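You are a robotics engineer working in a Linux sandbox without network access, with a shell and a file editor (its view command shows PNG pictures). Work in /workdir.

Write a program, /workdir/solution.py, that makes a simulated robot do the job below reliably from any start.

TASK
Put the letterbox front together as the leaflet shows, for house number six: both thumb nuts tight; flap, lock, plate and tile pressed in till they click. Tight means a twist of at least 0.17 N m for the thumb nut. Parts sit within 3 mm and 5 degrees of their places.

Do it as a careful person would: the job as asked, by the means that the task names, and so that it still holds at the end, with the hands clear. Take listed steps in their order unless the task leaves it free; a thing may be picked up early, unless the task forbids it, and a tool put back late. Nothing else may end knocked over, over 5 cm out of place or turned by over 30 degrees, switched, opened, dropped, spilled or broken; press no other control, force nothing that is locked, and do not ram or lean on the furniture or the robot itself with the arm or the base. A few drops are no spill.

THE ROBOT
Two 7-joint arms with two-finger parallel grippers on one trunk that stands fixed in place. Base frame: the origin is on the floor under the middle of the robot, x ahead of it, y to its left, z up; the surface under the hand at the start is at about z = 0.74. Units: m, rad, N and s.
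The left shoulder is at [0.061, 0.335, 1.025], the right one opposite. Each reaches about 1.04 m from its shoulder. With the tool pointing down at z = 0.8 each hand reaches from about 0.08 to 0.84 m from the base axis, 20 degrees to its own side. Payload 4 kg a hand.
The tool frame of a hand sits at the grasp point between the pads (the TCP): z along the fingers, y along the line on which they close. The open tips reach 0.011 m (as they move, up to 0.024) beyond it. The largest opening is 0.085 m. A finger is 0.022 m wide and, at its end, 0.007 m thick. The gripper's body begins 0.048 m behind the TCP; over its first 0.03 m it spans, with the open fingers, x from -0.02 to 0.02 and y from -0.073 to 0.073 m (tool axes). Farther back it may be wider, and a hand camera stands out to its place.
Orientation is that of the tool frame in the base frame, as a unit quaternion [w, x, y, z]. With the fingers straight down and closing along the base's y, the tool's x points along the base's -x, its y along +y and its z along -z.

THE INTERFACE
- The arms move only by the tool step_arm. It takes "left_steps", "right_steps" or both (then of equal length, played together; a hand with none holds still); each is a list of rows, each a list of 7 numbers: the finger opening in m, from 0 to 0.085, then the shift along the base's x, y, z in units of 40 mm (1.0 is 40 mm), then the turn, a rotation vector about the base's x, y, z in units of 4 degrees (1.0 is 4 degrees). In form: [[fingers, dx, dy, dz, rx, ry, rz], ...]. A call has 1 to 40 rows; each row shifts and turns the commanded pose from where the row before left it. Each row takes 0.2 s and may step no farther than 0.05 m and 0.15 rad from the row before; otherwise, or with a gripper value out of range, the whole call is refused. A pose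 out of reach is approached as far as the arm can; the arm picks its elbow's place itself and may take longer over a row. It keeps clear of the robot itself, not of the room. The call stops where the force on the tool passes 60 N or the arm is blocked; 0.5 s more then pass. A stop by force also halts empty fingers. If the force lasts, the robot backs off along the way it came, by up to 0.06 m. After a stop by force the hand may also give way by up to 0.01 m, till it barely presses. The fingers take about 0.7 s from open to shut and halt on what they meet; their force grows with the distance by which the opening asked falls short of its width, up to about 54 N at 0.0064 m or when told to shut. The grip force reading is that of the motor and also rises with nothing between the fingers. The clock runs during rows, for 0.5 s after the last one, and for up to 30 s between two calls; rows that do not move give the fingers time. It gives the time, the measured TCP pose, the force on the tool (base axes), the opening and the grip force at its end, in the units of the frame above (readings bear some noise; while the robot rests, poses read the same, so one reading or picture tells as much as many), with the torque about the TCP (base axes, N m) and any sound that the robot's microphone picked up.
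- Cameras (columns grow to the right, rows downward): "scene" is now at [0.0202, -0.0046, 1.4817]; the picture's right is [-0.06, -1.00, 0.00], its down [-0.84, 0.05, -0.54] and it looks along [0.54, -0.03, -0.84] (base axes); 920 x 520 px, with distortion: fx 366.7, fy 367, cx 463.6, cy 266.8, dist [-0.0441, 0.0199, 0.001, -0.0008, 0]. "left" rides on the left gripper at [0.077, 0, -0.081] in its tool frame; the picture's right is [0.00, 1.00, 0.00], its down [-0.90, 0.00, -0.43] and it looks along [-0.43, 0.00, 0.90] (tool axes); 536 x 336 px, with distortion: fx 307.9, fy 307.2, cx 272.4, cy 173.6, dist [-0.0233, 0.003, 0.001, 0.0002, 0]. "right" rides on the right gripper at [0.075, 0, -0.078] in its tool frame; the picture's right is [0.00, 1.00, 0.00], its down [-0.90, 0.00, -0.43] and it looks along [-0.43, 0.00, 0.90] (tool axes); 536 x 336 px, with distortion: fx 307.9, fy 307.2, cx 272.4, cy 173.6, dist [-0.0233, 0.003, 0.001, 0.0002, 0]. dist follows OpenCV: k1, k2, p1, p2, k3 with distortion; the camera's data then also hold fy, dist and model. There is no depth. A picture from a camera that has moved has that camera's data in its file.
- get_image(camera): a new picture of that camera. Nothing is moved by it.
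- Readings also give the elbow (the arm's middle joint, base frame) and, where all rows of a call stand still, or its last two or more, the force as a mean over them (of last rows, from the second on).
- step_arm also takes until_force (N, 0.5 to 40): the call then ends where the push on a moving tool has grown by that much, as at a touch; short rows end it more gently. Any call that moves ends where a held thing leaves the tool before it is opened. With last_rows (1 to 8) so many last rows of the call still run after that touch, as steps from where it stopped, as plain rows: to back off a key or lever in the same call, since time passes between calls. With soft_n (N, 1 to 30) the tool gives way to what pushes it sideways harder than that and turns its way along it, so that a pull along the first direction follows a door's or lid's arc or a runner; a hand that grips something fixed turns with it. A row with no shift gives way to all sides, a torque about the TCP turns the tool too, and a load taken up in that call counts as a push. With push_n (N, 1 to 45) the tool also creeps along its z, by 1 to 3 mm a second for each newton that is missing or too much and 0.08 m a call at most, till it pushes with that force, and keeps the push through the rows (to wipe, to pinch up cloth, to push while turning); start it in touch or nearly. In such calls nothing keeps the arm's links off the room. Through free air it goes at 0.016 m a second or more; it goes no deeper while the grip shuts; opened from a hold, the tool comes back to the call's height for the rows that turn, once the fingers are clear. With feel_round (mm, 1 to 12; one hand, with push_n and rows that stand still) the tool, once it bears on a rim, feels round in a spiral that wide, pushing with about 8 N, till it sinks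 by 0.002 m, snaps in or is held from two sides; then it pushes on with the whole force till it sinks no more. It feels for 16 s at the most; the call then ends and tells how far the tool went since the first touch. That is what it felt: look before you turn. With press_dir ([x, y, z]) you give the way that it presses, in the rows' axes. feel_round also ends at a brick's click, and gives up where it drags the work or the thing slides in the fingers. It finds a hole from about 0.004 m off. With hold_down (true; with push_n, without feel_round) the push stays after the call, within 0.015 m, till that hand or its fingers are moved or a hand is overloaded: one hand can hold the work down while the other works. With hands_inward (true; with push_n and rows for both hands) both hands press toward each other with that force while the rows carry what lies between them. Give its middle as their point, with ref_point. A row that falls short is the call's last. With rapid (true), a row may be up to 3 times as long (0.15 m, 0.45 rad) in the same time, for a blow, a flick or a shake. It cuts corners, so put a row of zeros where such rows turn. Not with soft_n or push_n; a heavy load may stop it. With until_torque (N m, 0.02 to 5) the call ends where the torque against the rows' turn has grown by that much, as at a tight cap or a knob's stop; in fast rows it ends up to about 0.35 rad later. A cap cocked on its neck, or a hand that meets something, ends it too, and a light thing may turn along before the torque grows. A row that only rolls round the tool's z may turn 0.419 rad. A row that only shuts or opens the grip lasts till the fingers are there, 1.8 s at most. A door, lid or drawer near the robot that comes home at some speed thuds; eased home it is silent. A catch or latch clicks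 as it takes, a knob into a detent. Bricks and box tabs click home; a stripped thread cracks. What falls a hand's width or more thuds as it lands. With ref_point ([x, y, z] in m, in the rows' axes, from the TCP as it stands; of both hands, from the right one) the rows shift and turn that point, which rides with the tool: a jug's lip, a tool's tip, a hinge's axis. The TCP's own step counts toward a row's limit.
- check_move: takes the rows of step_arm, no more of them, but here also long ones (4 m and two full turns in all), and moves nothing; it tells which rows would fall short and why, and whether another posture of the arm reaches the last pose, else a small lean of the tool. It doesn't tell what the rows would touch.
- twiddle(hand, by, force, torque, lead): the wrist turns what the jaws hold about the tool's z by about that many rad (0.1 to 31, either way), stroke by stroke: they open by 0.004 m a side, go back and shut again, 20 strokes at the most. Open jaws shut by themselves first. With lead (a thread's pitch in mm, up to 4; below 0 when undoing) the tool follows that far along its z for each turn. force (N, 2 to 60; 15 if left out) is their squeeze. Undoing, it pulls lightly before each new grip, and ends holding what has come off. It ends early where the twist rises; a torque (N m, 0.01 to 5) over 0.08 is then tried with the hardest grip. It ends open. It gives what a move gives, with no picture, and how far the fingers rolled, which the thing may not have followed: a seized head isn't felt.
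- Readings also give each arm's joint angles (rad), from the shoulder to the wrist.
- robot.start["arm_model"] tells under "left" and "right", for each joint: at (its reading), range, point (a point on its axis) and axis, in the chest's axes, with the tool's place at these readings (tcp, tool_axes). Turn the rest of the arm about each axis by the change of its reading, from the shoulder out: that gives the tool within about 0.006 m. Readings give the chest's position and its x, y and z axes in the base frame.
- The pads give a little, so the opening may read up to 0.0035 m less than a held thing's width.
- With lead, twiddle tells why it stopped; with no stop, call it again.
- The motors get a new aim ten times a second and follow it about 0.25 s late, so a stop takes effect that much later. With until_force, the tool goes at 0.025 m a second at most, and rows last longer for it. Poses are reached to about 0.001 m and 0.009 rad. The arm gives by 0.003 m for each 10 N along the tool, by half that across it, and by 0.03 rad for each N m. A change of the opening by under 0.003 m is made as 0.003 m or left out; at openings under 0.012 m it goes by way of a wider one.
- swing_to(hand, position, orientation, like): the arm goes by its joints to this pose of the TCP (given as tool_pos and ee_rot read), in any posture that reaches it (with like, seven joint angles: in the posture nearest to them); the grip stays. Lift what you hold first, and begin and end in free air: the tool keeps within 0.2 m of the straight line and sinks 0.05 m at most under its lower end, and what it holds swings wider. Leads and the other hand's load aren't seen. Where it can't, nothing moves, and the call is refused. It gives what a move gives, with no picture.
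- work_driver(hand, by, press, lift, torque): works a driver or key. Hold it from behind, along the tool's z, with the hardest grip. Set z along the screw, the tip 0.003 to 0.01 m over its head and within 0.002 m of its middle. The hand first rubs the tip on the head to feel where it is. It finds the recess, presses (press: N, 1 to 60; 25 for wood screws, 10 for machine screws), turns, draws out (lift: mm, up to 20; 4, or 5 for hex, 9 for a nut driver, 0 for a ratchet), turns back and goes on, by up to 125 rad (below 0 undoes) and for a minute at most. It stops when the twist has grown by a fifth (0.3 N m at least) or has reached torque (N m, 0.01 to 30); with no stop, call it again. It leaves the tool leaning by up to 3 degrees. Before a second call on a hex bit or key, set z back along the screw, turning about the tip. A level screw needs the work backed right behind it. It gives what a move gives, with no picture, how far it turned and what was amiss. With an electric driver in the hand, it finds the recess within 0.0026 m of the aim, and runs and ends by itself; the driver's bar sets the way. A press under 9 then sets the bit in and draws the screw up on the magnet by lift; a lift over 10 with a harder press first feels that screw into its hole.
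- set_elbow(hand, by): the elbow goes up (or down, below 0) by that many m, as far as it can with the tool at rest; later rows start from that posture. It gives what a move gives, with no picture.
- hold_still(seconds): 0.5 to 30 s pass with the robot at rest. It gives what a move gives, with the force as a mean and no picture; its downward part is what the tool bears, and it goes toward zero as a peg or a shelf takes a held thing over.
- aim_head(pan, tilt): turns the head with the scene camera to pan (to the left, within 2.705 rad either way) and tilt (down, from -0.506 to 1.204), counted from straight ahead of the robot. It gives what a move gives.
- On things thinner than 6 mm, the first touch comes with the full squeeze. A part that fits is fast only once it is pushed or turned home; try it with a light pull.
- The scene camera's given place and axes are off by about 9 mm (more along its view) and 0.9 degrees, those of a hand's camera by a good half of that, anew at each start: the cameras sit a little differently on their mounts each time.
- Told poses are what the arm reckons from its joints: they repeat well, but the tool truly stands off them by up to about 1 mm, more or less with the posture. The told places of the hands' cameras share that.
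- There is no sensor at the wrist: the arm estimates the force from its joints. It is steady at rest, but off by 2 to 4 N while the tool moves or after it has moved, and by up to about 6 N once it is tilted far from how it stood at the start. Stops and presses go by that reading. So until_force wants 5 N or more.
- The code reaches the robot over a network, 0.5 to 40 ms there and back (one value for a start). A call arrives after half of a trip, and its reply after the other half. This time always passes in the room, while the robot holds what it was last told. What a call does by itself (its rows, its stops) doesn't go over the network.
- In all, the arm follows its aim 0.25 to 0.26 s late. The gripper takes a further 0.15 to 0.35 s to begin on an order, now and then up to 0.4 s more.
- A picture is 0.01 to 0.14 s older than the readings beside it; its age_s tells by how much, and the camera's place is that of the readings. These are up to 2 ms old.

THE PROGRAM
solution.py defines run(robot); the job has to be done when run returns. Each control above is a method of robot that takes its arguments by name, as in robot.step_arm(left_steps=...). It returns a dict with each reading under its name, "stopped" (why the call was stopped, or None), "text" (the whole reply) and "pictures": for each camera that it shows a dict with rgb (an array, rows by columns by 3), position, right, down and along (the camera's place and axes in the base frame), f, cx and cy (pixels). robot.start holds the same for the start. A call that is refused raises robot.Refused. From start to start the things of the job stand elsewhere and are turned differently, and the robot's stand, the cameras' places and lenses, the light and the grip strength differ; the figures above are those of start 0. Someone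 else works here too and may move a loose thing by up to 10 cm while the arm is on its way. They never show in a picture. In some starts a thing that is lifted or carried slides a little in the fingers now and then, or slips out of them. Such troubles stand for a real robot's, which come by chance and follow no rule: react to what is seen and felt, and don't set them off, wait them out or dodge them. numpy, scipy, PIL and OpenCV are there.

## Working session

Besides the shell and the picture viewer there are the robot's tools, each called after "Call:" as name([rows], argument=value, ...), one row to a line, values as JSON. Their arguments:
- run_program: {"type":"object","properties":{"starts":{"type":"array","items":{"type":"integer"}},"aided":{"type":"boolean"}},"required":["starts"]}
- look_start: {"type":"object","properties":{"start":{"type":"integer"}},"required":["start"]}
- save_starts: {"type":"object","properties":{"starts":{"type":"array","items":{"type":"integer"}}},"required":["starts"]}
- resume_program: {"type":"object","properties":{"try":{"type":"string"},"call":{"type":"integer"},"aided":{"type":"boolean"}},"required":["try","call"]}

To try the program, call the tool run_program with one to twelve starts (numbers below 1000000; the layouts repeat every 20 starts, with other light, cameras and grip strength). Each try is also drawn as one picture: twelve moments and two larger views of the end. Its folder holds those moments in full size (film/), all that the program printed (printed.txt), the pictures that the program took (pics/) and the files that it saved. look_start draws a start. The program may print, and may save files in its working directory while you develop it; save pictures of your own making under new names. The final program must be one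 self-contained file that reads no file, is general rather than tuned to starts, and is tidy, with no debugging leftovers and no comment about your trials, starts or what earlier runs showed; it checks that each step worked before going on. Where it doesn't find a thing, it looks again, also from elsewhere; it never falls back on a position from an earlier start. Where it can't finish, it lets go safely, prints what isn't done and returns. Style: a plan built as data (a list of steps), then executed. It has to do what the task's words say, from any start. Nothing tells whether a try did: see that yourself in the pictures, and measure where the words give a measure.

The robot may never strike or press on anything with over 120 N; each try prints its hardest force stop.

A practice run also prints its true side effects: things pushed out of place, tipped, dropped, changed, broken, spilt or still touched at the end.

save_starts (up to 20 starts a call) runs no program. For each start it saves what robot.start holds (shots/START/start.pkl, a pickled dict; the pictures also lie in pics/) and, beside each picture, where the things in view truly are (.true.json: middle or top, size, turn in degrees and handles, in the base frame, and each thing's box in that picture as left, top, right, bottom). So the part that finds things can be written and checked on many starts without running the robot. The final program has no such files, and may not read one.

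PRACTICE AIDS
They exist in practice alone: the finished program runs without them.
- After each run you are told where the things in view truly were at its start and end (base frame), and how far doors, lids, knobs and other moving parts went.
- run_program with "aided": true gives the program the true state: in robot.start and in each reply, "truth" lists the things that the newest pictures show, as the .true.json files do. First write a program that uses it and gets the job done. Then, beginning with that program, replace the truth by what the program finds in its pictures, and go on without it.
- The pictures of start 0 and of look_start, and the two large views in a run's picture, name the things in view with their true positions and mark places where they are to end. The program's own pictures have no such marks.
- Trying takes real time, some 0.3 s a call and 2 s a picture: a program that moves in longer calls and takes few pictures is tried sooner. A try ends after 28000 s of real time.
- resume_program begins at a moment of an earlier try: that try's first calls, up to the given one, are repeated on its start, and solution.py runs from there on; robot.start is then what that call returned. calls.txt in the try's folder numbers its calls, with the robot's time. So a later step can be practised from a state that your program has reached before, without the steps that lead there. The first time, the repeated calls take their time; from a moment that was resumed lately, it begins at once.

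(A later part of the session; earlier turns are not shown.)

View /workdir/runs/002_start1/pics/000_scene.png

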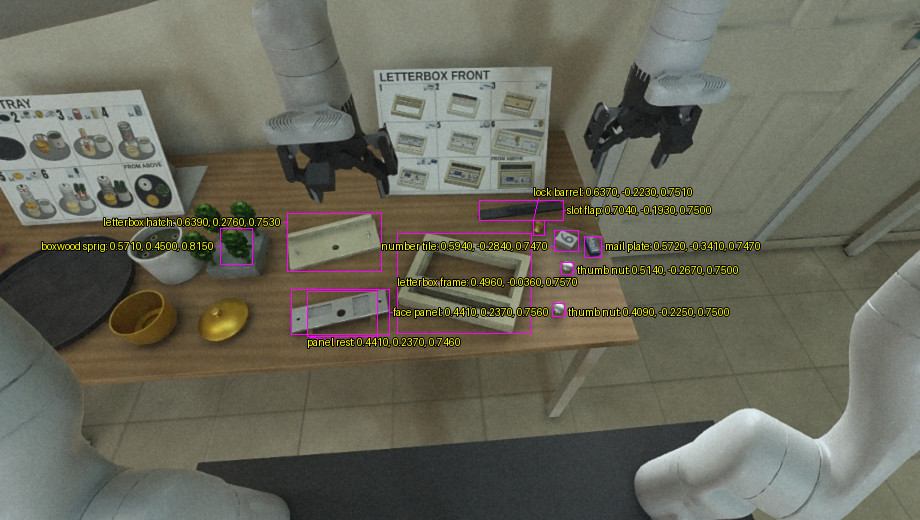

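```bash
cd /workdir; mkdir -p work; python3 - <<'E'
import json,cv2,numpy as np,pickle
for s in range(20):
    seen={}
    for c in ['scene','left','right']:
        for t in json.load(open(f'shots/{s}/pics/000_{c}.true.json'))['things']:
            seen[(t['name'],tuple(t['centre']))]=t
    st=pickle.load(open(f'shots/{s}/start.pkl','rb'))
    print('---',s,st['left_tool_pos'],st['right_tool_pos'],st['head pan, tilt'])
    for t in seen.values(): print('  ',t['name'],t['centre'],t['size'],t['yaw'],t['tilt'],t['foot_top_z'])
for k in range(5):
    ims=[cv2.imread(f'shots/{s}/pics/000_scene.png') for s in range(4*k,4*k+4)]
    cv2.imwrite(f'work/m{k}.png',np.vstack([np.hstack(ims[:2]),np.hstack(ims[2:])]))
E
```

```text
--- 0 [0.5326, 0.1072, 1.0083] [0.4337, -0.3274, 1.0752] [-0.061, 1.002]
   letterbox frame [0.534, -0.02, 0.757] [0.25, 0.182, 0.034] -93.0 0 [0.74, 0.774]
   letterbox hatch [0.602, 0.293, 0.753] [0.214, 0.102, 0.026] -75.0 0 [0.74, 0.766]
   face panel [0.402, 0.253, 0.756] [0.202, 0.056, 0.008] -117.0 0 [0.752, 0.76]
   slot flap [0.345, -0.045, 0.75] [0.214, 0.03, 0.021] -82.0 0 [0.74, 0.761]
   thumb nut [0.429, -0.189, 0.75] [0.025, 0.025, 0.02] -31.0 0 [0.74, 0.76]
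   thumb nut [0.421, -0.267, 0.75] [0.025, 0.025, 0.02] -100.0 0 [0.74, 0.76]
   lock barrel [0.316, -0.252, 0.751] [0.023, 0.023, 0.029] -99.0 77 [0.736, 0.765]
   mail plate [0.722, -0.261, 0.747] [0.05, 0.024, 0.015] -40.0 0 [0.74, 0.755]
   number tile [0.504, -0.238, 0.747] [0.034, 0.044, 0.015] -43.0 0 [0.74, 0.755]
   letterbox leaflet [0.804, 0.112, 0.873] [0.42, 0.193, 0.265] -93.0 0 [0.74, 1.005]
   panel rest [0.402, 0.253, 0.746] [0.144, 0.072, 0.012] -117.0 0 [0.74, 0.752]
   boxwood sprig [0.521, 0.5, 0.815] [0.045, 0.045, 0.138] -90.0 1 [0.745, 0.885]
   boxwood sprig [0.601, 0.5, 0.815] [0.045, 0.045, 0.138] -90.0 1 [0.745, 0.885]
--- 1 [0.4405, 0.1308, 1.0933] [0.4656, -0.2804, 1.0969] [-0.084, 0.97]
   letterbox frame [0.496, -0.036, 0.757] [0.25, 0.182, 0.034] 69.0 0 [0.74, 0.774]
   letterbox hatch [0.639, 0.276, 0.753] [0.214, 0.102, 0.026] -76.0 0 [0.74, 0.766]
   face panel [0.441, 0.237, 0.756] [0.202, 0.056, 0.008] -80.0 0 [0.752, 0.76]
   slot flap [0.704, -0.193, 0.75] [0.214, 0.03, 0.021] 95.0 0 [0.74, 0.761]
   thumb nut [0.409, -0.225, 0.75] [0.025, 0.025, 0.02] -65.0 0 [0.74, 0.76]
   thumb nut [0.514, -0.267, 0.75] [0.025, 0.025, 0.02] -126.0 0 [0.74, 0.76]
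   lock barrel [0.637, -0.223, 0.751] [0.023, 0.023, 0.029] 151.0 77 [0.736, 0.765]
   mail plate [0.572, -0.341, 0.747] [0.05, 0.024, 0.015] -176.0 0 [0.74, 0.755]
   number tile [0.594, -0.284, 0.747] [0.034, 0.044, 0.015] -39.0 0 [0.74, 0.755]
   panel rest [0.441, 0.237, 0.746] [0.144, 0.072, 0.012] -80.0 0 [0.74, 0.752]
   boxwood sprig [0.571, 0.45, 0.815] [0.045, 0.045, 0.138] -90.0 1 [0.745, 0.885]
--- 2 [0.437, 0.1434, 1.0688] [0.4581, -0.293, 1.0668] [-0.051, 1.065]
   letterbox frame [0.441, -0.026, 0.757] [0.25, 0.182, 0.034] -91.0 0 [0.74, 0.774]
   letterbox hatch [0.551, 0.27, 0.753] [0.214, 0.102, 0.026] -94.0 0 [0.74, 0.766]
   face panel [0.404, 0.232, 0.756] [0.202, 0.056, 0.008] -91.0 0 [0.752, 0.76]
   slot flap [0.27, -0.03, 0.75] [0.214, 0.03, 0.021] -95.0 0 [0.74, 0.761]
   thumb nut [0.287, -0.189, 0.75] [0.025, 0.025, 0.02] 85.0 0 [0.74, 0.76]
   thumb nut [0.287, -0.303, 0.75] [0.025, 0.025, 0.02] -60.0 0 [0.74, 0.76]
   lock barrel [0.414, -0.239, 0.751] [0.023, 0.023, 0.029] -44.0 77 [0.736, 0.765]
   mail plate [0.606, -0.304, 0.747] [0.05, 0.024, 0.015] 25.0 0 [0.74, 0.755]
   number tile [0.573, -0.207, 0.747] [0.034, 0.044, 0.015] -154.0 0 [0.74, 0.755]
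   panel rest [0.404, 0.232, 0.746] [0.144, 0.072, 0.012] -91.0 0 [0.74, 0.752]
   boxwood sprig [0.471, 0.45, 0.815] [0.045, 0.045, 0.138] -90.0 1 [0.745, 0.885]
   boxwood sprig [0.551, 0.45, 0.815] [0.045, 0.045, 0.138] -90.0 1 [0.745, 0.885]
   letterbox leaflet [0.784, 0.032, 0.873] [0.42, 0.193, 0.265] -95.0 0 [0.74, 1.005]
   boxwood sprig [0.471, 0.53, 0.815] [0.045, 0.045, 0.138] -90.0 1 [0.745, 0.885]
--- 3 [0.4471, 0.1082, 1.0455] [0.4906, -0.2343, 1.0049] [0.218, 1.016]
   letterbox frame [0.54, 0.029, 0.757] [0.25, 0.182, 0.034] 180.0 0 [0.74, 0.774]
   letterbox hatch [0.577, 0.342, 0.753] [0.214, 0.102, 0.026] 62.0 0 [0.74, 0.766]
   face panel [0.372, 0.244, 0.756] [0.202, 0.056, 0.008] -90.0 0 [0.752, 0.76]
   slot flap [0.344, -0.048, 0.75] [0.214, 0.03, 0.021] -83.0 0 [0.74, 0.761]
   thumb nut [0.434, -0.175, 0.75] [0.025, 0.025, 0.02] 110.0 0 [0.74, 0.76]
   thumb nut [0.457, -0.246, 0.75] [0.025, 0.025, 0.02] -56.0 0 [0.74, 0.76]
   lock barrel [0.601, -0.17, 0.751] [0.023, 0.023, 0.029] -160.0 77 [0.736, 0.765]
   mail plate [0.544, -0.18, 0.747] [0.05, 0.024, 0.015] -126.0 0 [0.74, 0.755]
   number tile [0.339, -0.232, 0.747] [0.034, 0.044, 0.015] 102.0 0 [0.74, 0.755]
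   panel rest [0.372, 0.244, 0.746] [0.144, 0.072, 0.012] -90.0 0 [0.74, 0.752]
   letterbox leaflet [0.816, 0.04, 0.873] [0.42, 0.193, 0.265] -89.0 0 [0.74, 1.005]
   boxwood sprig [0.522, 0.499, 0.815] [0.045, 0.045, 0.138] -90.0 1 [0.745, 0.885]
--- 4 [0.4277, 0.169, 1.0633] [0.5192, -0.1618, 1.0385] [0.18, 0.981]
   letterbox frame [0.477, 0.067, 0.757] [0.25, 0.182, 0.034] -90.0 0 [0.74, 0.774]
   letterbox hatch [0.671, 0.408, 0.753] [0.214, 0.102, 0.026] 14.0 0 [0.74, 0.766]
   face panel [0.395, 0.349, 0.756] [0.202, 0.056, 0.008] -93.0 0 [0.752, 0.76]
   slot flap [0.326, 0.007, 0.75] [0.214, 0.03, 0.021] -89.0 0 [0.74, 0.761]
   thumb nut [0.408, -0.111, 0.75] [0.025, 0.025, 0.02] -101.0 0 [0.74, 0.76]
   thumb nut [0.536, -0.165, 0.75] [0.025, 0.025, 0.02] -6.0 0 [0.74, 0.76]
   lock barrel [0.359, -0.242, 0.751] [0.023, 0.023, 0.029] -135.0 77 [0.736, 0.765]
   mail plate [0.635, -0.026, 0.747] [0.05, 0.024, 0.015] -147.0 0 [0.74, 0.755]
   number tile [0.538, -0.103, 0.747] [0.034, 0.044, 0.015] -15.0 0 [0.74, 0.755]
   panel rest [0.395, 0.349, 0.746] [0.144, 0.072, 0.012] -93.0 0 [0.74, 0.752]
   letterbox leaflet [0.814, 0.096, 0.873] [0.42, 0.193, 0.265] -93.0 0 [0.74, 1.005]
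--- 5 [0.4959, 0.223, 1.038] [0.5205, -0.1563, 1.0182] [0.211, 1.068]
   letterbox frame [0.441, 0.085, 0.757] [0.25, 0.182, 0.034] -89.0 0 [0.74, 0.774]
   letterbox hatch [0.505, 0.366, 0.753] [0.214, 0.102, 0.026] -93.0 0 [0.74, 0.766]
   face panel [0.336, 0.366, 0.756] [0.202, 0.056, 0.008] -70.0 0 [0.752, 0.76]
   slot flap [0.27, 0.061, 0.75] [0.214, 0.03, 0.021] -93.0 0 [0.74, 0.761]
   thumb nut [0.455, -0.103, 0.75] [0.025, 0.025, 0.02] -31.0 0 [0.74, 0.76]
   thumb nut [0.416, -0.203, 0.75] [0.025, 0.025, 0.02] -102.0 0 [0.74, 0.76]
   lock barrel [0.503, -0.163, 0.751] [0.023, 0.023, 0.029] 20.0 77 [0.736, 0.765]
   mail plate [0.552, -0.153, 0.747] [0.05, 0.024, 0.015] 73.0 0 [0.74, 0.755]
   number tile [0.615, -0.183, 0.747] [0.034, 0.044, 0.015] -168.0 0 [0.74, 0.755]
   letterbox leaflet [0.699, 0.151, 0.873] [0.42, 0.193, 0.265] -95.0 0 [0.74, 1.005]
   panel rest [0.336, 0.366, 0.746] [0.144, 0.072, 0.012] -70.0 0 [0.74, 0.752]
   boxwood sprig [0.471, 0.55, 0.815] [0.045, 0.045, 0.138] -90.0 1 [0.745, 0.885]
   boxwood sprig [0.551, 0.55, 0.815] [0.045, 0.045, 0.138] -90.0 1 [0.745, 0.885]
--- 6 [0.4344, 0.1528, 1.093] [0.458, -0.2931, 1.0496] [0.021, 0.932]
   letterbox frame [0.661, -0.031, 0.757] [0.25, 0.182, 0.034] 145.0 0 [0.74, 0.774]
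   letterbox hatch [0.905, 0.142, 0.753] [0.214, 0.102, 0.026] -118.0 0 [0.74, 0.766]
   face panel [0.741, 0.263, 0.756] [0.202, 0.056, 0.008] -122.0 0 [0.752, 0.76]
   slot flap [0.501, 0.092, 0.75] [0.214, 0.03, 0.021] 41.0 0 [0.74, 0.761]
   thumb nut [0.435, -0.044, 0.75] [0.025, 0.025, 0.02] -165.0 0 [0.74, 0.76]
   thumb nut [0.382, -0.129, 0.75] [0.025, 0.025, 0.02] -154.0 0 [0.74, 0.76]
   lock barrel [0.52, -0.131, 0.751] [0.023, 0.023, 0.029] -134.0 77 [0.736, 0.765]
   mail plate [0.54, -0.257, 0.747] [0.05, 0.024, 0.015] -32.0 0 [0.74, 0.755]
   number tile [0.657, -0.297, 0.747] [0.034, 0.044, 0.015] 37.0 0 [0.74, 0.755]
--- 7 [0.3755, 0.0276, 1.0189] [0.4298, -0.4068, 1.0668] [0.082, 1.103]
   letterbox frame [0.408, -0.046, 0.757] [0.25, 0.182, 0.034] -91.0 0 [0.74, 0.774]
   letterbox hatch [0.525, 0.207, 0.753] [0.214, 0.102, 0.026] 87.0 0 [0.74, 0.766]
   face panel [0.307, 0.212, 0.756] [0.202, 0.056, 0.008] -103.0 0 [0.752, 0.76]
   slot flap [0.275, -0.065, 0.75] [0.214, 0.03, 0.021] 94.0 0 [0.74, 0.761]
   thumb nut [0.218, -0.147, 0.75] [0.025, 0.025, 0.02] -85.0 0 [0.74, 0.76]
   thumb nut [0.235, -0.22, 0.75] [0.025, 0.025, 0.02] -81.0 0 [0.74, 0.76]
   lock barrel [0.465, -0.33, 0.751] [0.023, 0.023, 0.029] 130.0 77 [0.736, 0.765]
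   mail plate [0.601, -0.256, 0.747] [0.05, 0.024, 0.015] 161.0 0 [0.74, 0.755]
   number tile [0.427, -0.262, 0.747] [0.034, 0.044, 0.015] 5.0 0 [0.74, 0.755]
   panel rest [0.307, 0.212, 0.746] [0.144, 0.072, 0.012] -103.0 0 [0.74, 0.752]
   letterbox leaflet [0.727, 0.06, 0.873] [0.42, 0.193, 0.265] -92.0 0 [0.74, 1.005]
--- 8 [0.3752, 0.0123, 1.0119] [0.4361, -0.3242, 1.0936] [-0.099, 1.056]
   letterbox frame [0.493, -0.052, 0.757] [0.25, 0.182, 0.034] -179.0 0 [0.74, 0.774]
   letterbox hatch [0.539, 0.249, 0.753] [0.214, 0.102, 0.026] -91.0 0 [0.74, 0.766]
   face panel [0.341, 0.166, 0.756] [0.202, 0.056, 0.008] -67.0 0 [0.752, 0.76]
   slot flap [0.285, -0.146, 0.75] [0.214, 0.03, 0.021] -81.0 0 [0.74, 0.761]
   thumb nut [0.471, -0.338, 0.75] [0.025, 0.025, 0.02] 4.0 0 [0.74, 0.76]
   thumb nut [0.262, -0.293, 0.75] [0.025, 0.025, 0.02] -89.0 0 [0.74, 0.76]
   lock barrel [0.552, -0.245, 0.751] [0.023, 0.023, 0.029] -159.0 77 [0.736, 0.765]
   mail plate [0.494, -0.228, 0.747] [0.05, 0.024, 0.015] 88.0 0 [0.74, 0.755]
   number tile [0.372, -0.251, 0.747] [0.034, 0.044, 0.015] -64.0 0 [0.74, 0.755]
   panel rest [0.341, 0.166, 0.746] [0.144, 0.072, 0.012] -67.0 0 [0.74, 0.752]
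   boxwood sprig [0.471, 0.4, 0.815] [0.045, 0.045, 0.138] -90.0 1 [0.745, 0.885]
   letterbox leaflet [0.778, -0.02, 0.873] [0.42, 0.193, 0.265] -82.0 0 [0.74, 1.005]
--- 9 [0.4354, 0.1478, 1.0801] [0.4232, -0.1797, 1.0854] [0.267, 1.094]
   letterbox frame [0.407, 0.086, 0.757] [0.25, 0.182, 0.034] 91.0 0 [0.74, 0.774]
   letterbox hatch [0.523, 0.395, 0.753] [0.214, 0.102, 0.026] -88.0 0 [0.74, 0.766]
   face panel [0.405, 0.34, 0.756] [0.202, 0.056, 0.008] -94.0 0 [0.752, 0.76]
   slot flap [0.236, -0.081, 0.75] [0.214, 0.03, 0.021] -87.0 0 [0.74, 0.761]
   thumb nut [0.365, -0.083, 0.75] [0.025, 0.025, 0.02] -72.0 0 [0.74, 0.76]
   thumb nut [0.308, -0.158, 0.75] [0.025, 0.025, 0.02] -85.0 0 [0.74, 0.76]
   lock barrel [0.339, -0.249, 0.751] [0.023, 0.023, 0.029] 56.0 77 [0.736, 0.765]
   mail plate [0.394, -0.153, 0.747] [0.05, 0.024, 0.015] 102.0 0 [0.74, 0.755]
   number tile [0.521, -0.178, 0.747] [0.034, 0.044, 0.015] 67.0 0 [0.74, 0.755]
   panel rest [0.405, 0.34, 0.746] [0.144, 0.072, 0.012] -94.0 0 [0.74, 0.752]
   letterbox leaflet [0.732, -0.011, 0.873] [0.42, 0.193, 0.265] -93.0 0 [0.74, 1.005]
--- 10 [0.4457, 0.1152, 1.0623] [0.4405, -0.3181, 1.086] [-0.072, 1.028]
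   letterbox frame [0.485, -0.031, 0.757] [0.25, 0.182, 0.034] -94.0 0 [0.74, 0.774]
   letterbox hatch [0.589, 0.249, 0.753] [0.214, 0.102, 0.026] -68.0 0 [0.74, 0.766]
   face panel [0.439, 0.277, 0.756] [0.202, 0.056, 0.008] -91.0 0 [0.752, 0.76]
   slot flap [0.323, -0.045, 0.75] [0.214, 0.03, 0.021] -94.0 0 [0.74, 0.761]
   thumb nut [0.499, -0.296, 0.75] [0.025, 0.025, 0.02] 3.0 0 [0.74, 0.76]
   thumb nut [0.416, -0.299, 0.75] [0.025, 0.025, 0.02] -105.0 0 [0.74, 0.76]
   lock barrel [0.355, -0.28, 0.751] [0.023, 0.023, 0.029] -114.0 77 [0.736, 0.765]
   mail plate [0.661, 0.018, 0.747] [0.05, 0.024, 0.015] -144.0 0 [0.74, 0.755]
   number tile [0.433, -0.243, 0.747] [0.034, 0.044, 0.015] 170.0 0 [0.74, 0.755]
   panel rest [0.439, 0.277, 0.746] [0.144, 0.072, 0.012] -91.0 0 [0.74, 0.752]
   boxwood sprig [0.521, 0.45, 0.815] [0.045, 0.045, 0.138] -90.0 1 [0.745, 0.885]
   boxwood sprig [0.601, 0.45, 0.815] [0.045, 0.045, 0.138] -90.0 1 [0.745, 0.885]
   letterbox leaflet [0.816, 0.053, 0.873] [0.42, 0.193, 0.265] -88.0 0 [0.74, 1.005]
--- 11 [0.5241, 0.2598, 1.0217] [0.4995, -0.2151, 1.0258] [0.082, 1.201]
   letterbox frame [0.417, 0.102, 0.757] [0.25, 0.182, 0.034] -1.0 0 [0.74, 0.774]
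   letterbox hatch [0.485, 0.366, 0.753] [0.214, 0.102, 0.026] 78.0 0 [0.74, 0.766]
   face panel [0.327, 0.359, 0.756] [0.202, 0.056, 0.008] -79.0 0 [0.752, 0.76]
   slot flap [0.235, 0.132, 0.75] [0.214, 0.03, 0.021] -86.0 0 [0.74, 0.761]
   thumb nut [0.35, -0.106, 0.75] [0.025, 0.025, 0.02] 70.0 0 [0.74, 0.76]
   thumb nut [0.363, -0.182, 0.75] [0.025, 0.025, 0.02] -77.0 0 [0.74, 0.76]
   lock barrel [0.252, -0.184, 0.751] [0.023, 0.023, 0.029] -46.0 77 [0.736, 0.765]
   mail plate [0.423, -0.055, 0.747] [0.05, 0.024, 0.015] 26.0 0 [0.74, 0.755]
   number tile [0.532, -0.159, 0.747] [0.034, 0.044, 0.015] -169.0 0 [0.74, 0.755]
   boxwood sprig [0.501, 0.55, 0.815] [0.045, 0.045, 0.138] -90.0 1 [0.745, 0.885]
   panel rest [0.327, 0.359, 0.746] [0.144, 0.072, 0.012] -79.0 0 [0.74, 0.752]
   boxwood sprig [0.421, 0.55, 0.815] [0.045, 0.045, 0.138] -90.0 1 [0.745, 0.885]
   letterbox leaflet [0.73, -0.004, 0.873] [0.42, 0.193, 0.265] -86.0 0 [0.74, 1.005]
   boxwood sprig [0.501, 0.63, 0.815] [0.045, 0.045, 0.138] -90.0 1 [0.745, 0.885]
   boxwood sprig [0.421, 0.63, 0.815] [0.045, 0.045, 0.138] -90.0 1 [0.745, 0.885]
   sprig block [0.46, 0.59, 0.76] [0.11, 0.11, 0.04] -90.0 0 [0.74, 0.78]
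--- 12 [0.5108, 0.1868, 1.0432] [0.509, -0.1908, 1.0216] [0.232, 0.946]
   letterbox frame [0.534, 0.043, 0.757] [0.25, 0.182, 0.034] -174.0 0 [0.74, 0.774]
   letterbox hatch [0.593, 0.333, 0.753] [0.214, 0.102, 0.026] -93.0 0 [0.74, 0.766]
   face panel [0.412, 0.352, 0.756] [0.202, 0.056, 0.008] -123.0 0 [0.752, 0.76]
   slot flap [0.333, 0.098, 0.75] [0.214, 0.03, 0.021] 80.0 0 [0.74, 0.761]
   thumb nut [0.456, -0.133, 0.75] [0.025, 0.025, 0.02] -63.0 0 [0.74, 0.76]
   thumb nut [0.454, -0.213, 0.75] [0.025, 0.025, 0.02] -100.0 0 [0.74, 0.76]
   lock barrel [0.647, -0.125, 0.751] [0.023, 0.023, 0.029] 180.0 77 [0.736, 0.765]
   mail plate [0.568, -0.098, 0.747] [0.05, 0.024, 0.015] -175.0 0 [0.74, 0.755]
   number tile [0.605, -0.212, 0.747] [0.034, 0.044, 0.015] -131.0 0 [0.74, 0.755]
   panel rest [0.412, 0.352, 0.746] [0.144, 0.072, 0.012] -123.0 0 [0.74, 0.752]
   letterbox leaflet [0.832, 0.033, 0.873] [0.42, 0.193, 0.265] -89.0 0 [0.74, 1.005]
   boxwood sprig [0.522, 0.549, 0.815] [0.045, 0.045, 0.138] -90.0 1 [0.745, 0.885]
   boxwood sprig [0.602, 0.55, 0.815] [0.045, 0.045, 0.138] -90.0 1 [0.745, 0.885]
--- 13 [0.4981, 0.2171, 1.0209] [0.5101, -0.1887, 1.037] [0.187, 1.127]
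   letterbox frame [0.45, 0.042, 0.757] [0.25, 0.182, 0.034] -91.0 0 [0.74, 0.774]
   letterbox hatch [0.489, 0.309, 0.753] [0.214, 0.102, 0.026] -99.0 0 [0.74, 0.766]
   face panel [0.282, 0.335, 0.756] [0.202, 0.056, 0.008] -84.0 0 [0.752, 0.76]
   slot flap [0.289, 0.094, 0.75] [0.214, 0.03, 0.021] -106.0 0 [0.74, 0.761]
   thumb nut [0.287, -0.085, 0.75] [0.025, 0.025, 0.02] 94.0 0 [0.74, 0.76]
   thumb nut [0.291, -0.18, 0.75] [0.025, 0.025, 0.02] -50.0 0 [0.74, 0.76]
   lock barrel [0.461, -0.152, 0.751] [0.023, 0.023, 0.029] 73.0 77 [0.736, 0.765]
   mail plate [0.357, -0.209, 0.747] [0.05, 0.024, 0.015] 6.0 0 [0.74, 0.755]
   number tile [0.474, -0.209, 0.747] [0.034, 0.044, 0.015] -106.0 0 [0.74, 0.755]
   letterbox leaflet [0.689, 0.162, 0.873] [0.42, 0.193, 0.265] -87.0 0 [0.74, 1.005]
   panel rest [0.282, 0.335, 0.746] [0.144, 0.072, 0.012] -84.0 0 [0.74, 0.752]
   boxwood sprig [0.501, 0.55, 0.815] [0.045, 0.045, 0.138] -90.0 1 [0.745, 0.885]
   boxwood sprig [0.421, 0.55, 0.815] [0.045, 0.045, 0.138] -90.0 1 [0.745, 0.885]
   boxwood sprig [0.501, 0.63, 0.815] [0.045, 0.045, 0.138] -90.0 1 [0.745, 0.885]
--- 14 [0.4531, 0.0788, 1.0597] [0.4705, -0.2721, 1.0455] [0.075, 1.009]
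   letterbox frame [0.517, -0.041, 0.757] [0.25, 0.182, 0.034] -88.0 0 [0.74, 0.774]
   letterbox hatch [0.576, 0.281, 0.753] [0.214, 0.102, 0.026] -109.0 0 [0.74, 0.766]
   face panel [0.426, 0.252, 0.756] [0.202, 0.056, 0.008] -87.0 0 [0.752, 0.76]
   slot flap [0.373, -0.071, 0.75] [0.214, 0.03, 0.021] -82.0 0 [0.74, 0.761]
   thumb nut [0.344, -0.254, 0.75] [0.025, 0.025, 0.02] -85.0 0 [0.74, 0.76]
   thumb nut [0.414, -0.286, 0.75] [0.025, 0.025, 0.02] -82.0 0 [0.74, 0.76]
   lock barrel [0.463, -0.262, 0.751] [0.023, 0.023, 0.029] -57.0 77 [0.736, 0.765]
   mail plate [0.646, -0.075, 0.747] [0.05, 0.024, 0.015] 87.0 0 [0.74, 0.755]
   number tile [0.722, -0.301, 0.747] [0.034, 0.044, 0.015] -103.0 0 [0.74, 0.755]
   panel rest [0.426, 0.252, 0.746] [0.144, 0.072, 0.012] -87.0 0 [0.74, 0.752]
   letterbox leaflet [0.789, -0.023, 0.873] [0.42, 0.193, 0.265] -90.0 0 [0.74, 1.005]
   boxwood sprig [0.521, 0.45, 0.815] [0.045, 0.045, 0.138] -90.0 1 [0.745, 0.885]
--- 15 [0.5072, 0.1961, 1.0082] [0.4537, -0.2988, 1.0357] [0.11, 1.094]
   letterbox frame [0.382, 0.027, 0.757] [0.25, 0.182, 0.034] -92.0 0 [0.74, 0.774]
   letterbox hatch [0.469, 0.326, 0.753] [0.214, 0.102, 0.026] 83.0 0 [0.74, 0.766]
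   face panel [0.333, 0.282, 0.756] [0.202, 0.056, 0.008] -96.0 0 [0.752, 0.76]
   slot flap [0.235, 0.118, 0.75] [0.214, 0.03, 0.021] -101.0 0 [0.74, 0.761]
   thumb nut [0.266, -0.149, 0.75] [0.025, 0.025, 0.02] -114.0 0 [0.74, 0.76]
   thumb nut [0.407, -0.277, 0.75] [0.025, 0.025, 0.02] -103.0 0 [0.74, 0.76]
   lock barrel [0.46, -0.153, 0.751] [0.023, 0.023, 0.029] 59.0 77 [0.736, 0.765]
   mail plate [0.523, 0.002, 0.747] [0.05, 0.024, 0.015] -93.0 0 [0.74, 0.755]
   number tile [0.54, -0.304, 0.747] [0.034, 0.044, 0.015] -174.0 0 [0.74, 0.755]
   letterbox leaflet [0.679, 0.046, 0.873] [0.42, 0.193, 0.265] -89.0 0 [0.74, 1.005]
   panel rest [0.333, 0.282, 0.746] [0.144, 0.072, 0.012] -96.0 0 [0.74, 0.752]
   boxwood sprig [0.501, 0.5, 0.815] [0.045, 0.045, 0.138] -90.0 1 [0.745, 0.885]
   boxwood sprig [0.421, 0.5, 0.815] [0.045, 0.045, 0.138] -90.0 1 [0.745, 0.885]
   boxwood sprig [0.501, 0.58, 0.815] [0.045, 0.045, 0.138] -90.0 1 [0.745, 0.885]
   boxwood sprig [0.421, 0.58, 0.815] [0.045, 0.045, 0.138] -90.0 1 [0.745, 0.885]
   sprig block [0.46, 0.54, 0.76] [0.11, 0.11, 0.04] -90.0 0 [0.74, 0.78]
--- 16 [0.4343, 0.1507, 1.0481] [0.5104, -0.3234, 1.0081] [0.058, 1.019]
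   letterbox frame [0.542, 0.007, 0.757] [0.25, 0.182, 0.034] -177.0 0 [0.74, 0.774]
   letterbox hatch [0.622, 0.263, 0.753] [0.214, 0.102, 0.026] 84.0 0 [0.74, 0.766]
   face panel [0.498, 0.288, 0.756] [0.202, 0.056, 0.008] -94.0 0 [0.752, 0.76]
   slot flap [0.341, 0.048, 0.75] [0.214, 0.03, 0.021] 105.0 0 [0.74, 0.761]
   thumb nut [0.374, -0.138, 0.75] [0.025, 0.025, 0.02] -128.0 0 [0.74, 0.76]
   thumb nut [0.461, -0.15, 0.75] [0.025, 0.025, 0.02] -126.0 0 [0.74, 0.76]
   lock barrel [0.352, -0.235, 0.751] [0.023, 0.023, 0.029] -85.0 77 [0.736, 0.765]
   mail plate [0.564, -0.273, 0.747] [0.05, 0.024, 0.015] -160.0 0 [0.74, 0.755]
   number tile [0.603, -0.177, 0.747] [0.034, 0.044, 0.015] -95.0 0 [0.74, 0.755]
   panel rest [0.498, 0.288, 0.746] [0.144, 0.072, 0.012] -94.0 0 [0.74, 0.752]
   boxwood sprig [0.522, 0.499, 0.815] [0.045, 0.045, 0.138] -90.0 1 [0.745, 0.885]
   boxwood sprig [0.602, 0.5, 0.815] [0.045, 0.045, 0.138] -90.0 1 [0.745, 0.885]
--- 17 [0.4438, 0.1183, 1.0473] [0.4772, -0.2604, 1.0342] [0.021, 1.201]
   letterbox frame [0.396, -0.035, 0.757] [0.25, 0.182, 0.034] 71.0 0 [0.74, 0.774]
   letterbox hatch [0.514, 0.254, 0.753] [0.214, 0.102, 0.026] 100.0 0 [0.74, 0.766]
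   face panel [0.342, 0.256, 0.756] [0.202, 0.056, 0.008] -120.0 0 [0.752, 0.76]
   slot flap [0.595, -0.033, 0.75] [0.214, 0.03, 0.021] 73.0 0 [0.74, 0.761]
   thumb nut [0.393, -0.219, 0.75] [0.025, 0.025, 0.02] 155.0 0 [0.74, 0.76]
   thumb nut [0.347, -0.319, 0.75] [0.025, 0.025, 0.02] -86.0 0 [0.74, 0.76]
   lock barrel [0.541, -0.215, 0.751] [0.023, 0.023, 0.029] 14.0 77 [0.736, 0.765]
   mail plate [0.336, -0.25, 0.747] [0.05, 0.024, 0.015] -63.0 0 [0.74, 0.755]
   number tile [0.447, -0.262, 0.747] [0.034, 0.044, 0.015] 168.0 0 [0.74, 0.755]
   panel rest [0.342, 0.256, 0.746] [0.144, 0.072, 0.012] -120.0 0 [0.74, 0.752]
   boxwood sprig [0.471, 0.45, 0.815] [0.045, 0.045, 0.138] -90.0 1 [0.745, 0.885]
   letterbox leaflet [0.778, 0.073, 0.873] [0.42, 0.193, 0.265] -89.0 0 [0.74, 1.005]
   boxwood sprig [0.551, 0.45, 0.815] [0.045, 0.045, 0.138] -90.0 1 [0.745, 0.885]
--- 18 [0.4334, 0.1538, 1.0916] [0.4396, -0.1375, 1.0907] [0.49, 0.951]
   letterbox frame [0.481, 0.052, 0.757] [0.25, 0.182, 0.034] -91.0 0 [0.74, 0.774]
   letterbox hatch [0.558, 0.346, 0.753] [0.214, 0.102, 0.026] 79.0 0 [0.74, 0.766]
   face panel [0.363, 0.329, 0.756] [0.202, 0.056, 0.008] -107.0 0 [0.752, 0.76]
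   slot flap [0.336, 0.034, 0.75] [0.214, 0.03, 0.021] -97.0 0 [0.74, 0.761]
   thumb nut [0.457, -0.124, 0.75] [0.025, 0.025, 0.02] -69.0 0 [0.74, 0.76]
   thumb nut [0.402, -0.164, 0.75] [0.025, 0.025, 0.02] -77.0 0 [0.74, 0.76]
   lock barrel [0.533, -0.121, 0.751] [0.023, 0.023, 0.029] -166.0 77 [0.736, 0.765]
   mail plate [0.708, -0.046, 0.747] [0.05, 0.024, 0.015] -9.0 0 [0.74, 0.755]
   number tile [0.597, -0.165, 0.747] [0.034, 0.044, 0.015] 116.0 0 [0.74, 0.755]
   panel rest [0.363, 0.329, 0.746] [0.144, 0.072, 0.012] -107.0 0 [0.74, 0.752]
--- 19 [0.4709, 0.3352, 1.0736] [0.4539, -0.076, 1.0552] [0.288, 1.175]
   letterbox frame [0.395, 0.13, 0.757] [0.25, 0.182, 0.034] -87.0 0 [0.74, 0.774]
   letterbox hatch [0.468, 0.428, 0.753] [0.214, 0.102, 0.026] -94.0 0 [0.74, 0.766]
   face panel [0.312, 0.385, 0.756] [0.202, 0.056, 0.008] -98.0 0 [0.752, 0.76]
   slot flap [0.235, 0.093, 0.75] [0.214, 0.03, 0.021] -82.0 0 [0.74, 0.761]
   thumb nut [0.215, -0.049, 0.75] [0.025, 0.025, 0.02] -93.0 0 [0.74, 0.76]
   thumb nut [0.39, -0.154, 0.75] [0.025, 0.025, 0.02] 57.0 0 [0.74, 0.76]
   lock barrel [0.217, -0.193, 0.751] [0.023, 0.023, 0.029] 135.0 77 [0.736, 0.765]
   mail plate [0.535, -0.086, 0.747] [0.05, 0.024, 0.015] 156.0 0 [0.74, 0.755]
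   number tile [0.443, -0.092, 0.747] [0.034, 0.044, 0.015] 44.0 0 [0.74, 0.755]
   boxwood sprig [0.502, 0.6, 0.815] [0.045, 0.045, 0.138] -90.0 1 [0.745, 0.885]
   boxwood sprig [0.422, 0.599, 0.815] [0.045, 0.045, 0.138] -90.0 1 [0.745, 0.885]
   panel rest [0.312, 0.385, 0.746] [0.144, 0.072, 0.012] -98.0 0 [0.74, 0.752]
   letterbox leaflet [0.728, 0.037, 0.873] [0.42, 0.193, 0.265] -98.0 0 [0.74, 1.005]
   boxwood sprig [0.502, 0.679, 0.815] [0.045, 0.045, 0.138] -90.0 1 [0.745, 0.885]
   sprig block [0.46, 0.64, 0.76] [0.11, 0.11, 0.04] -90.0 0 [0.74, 0.78]
```

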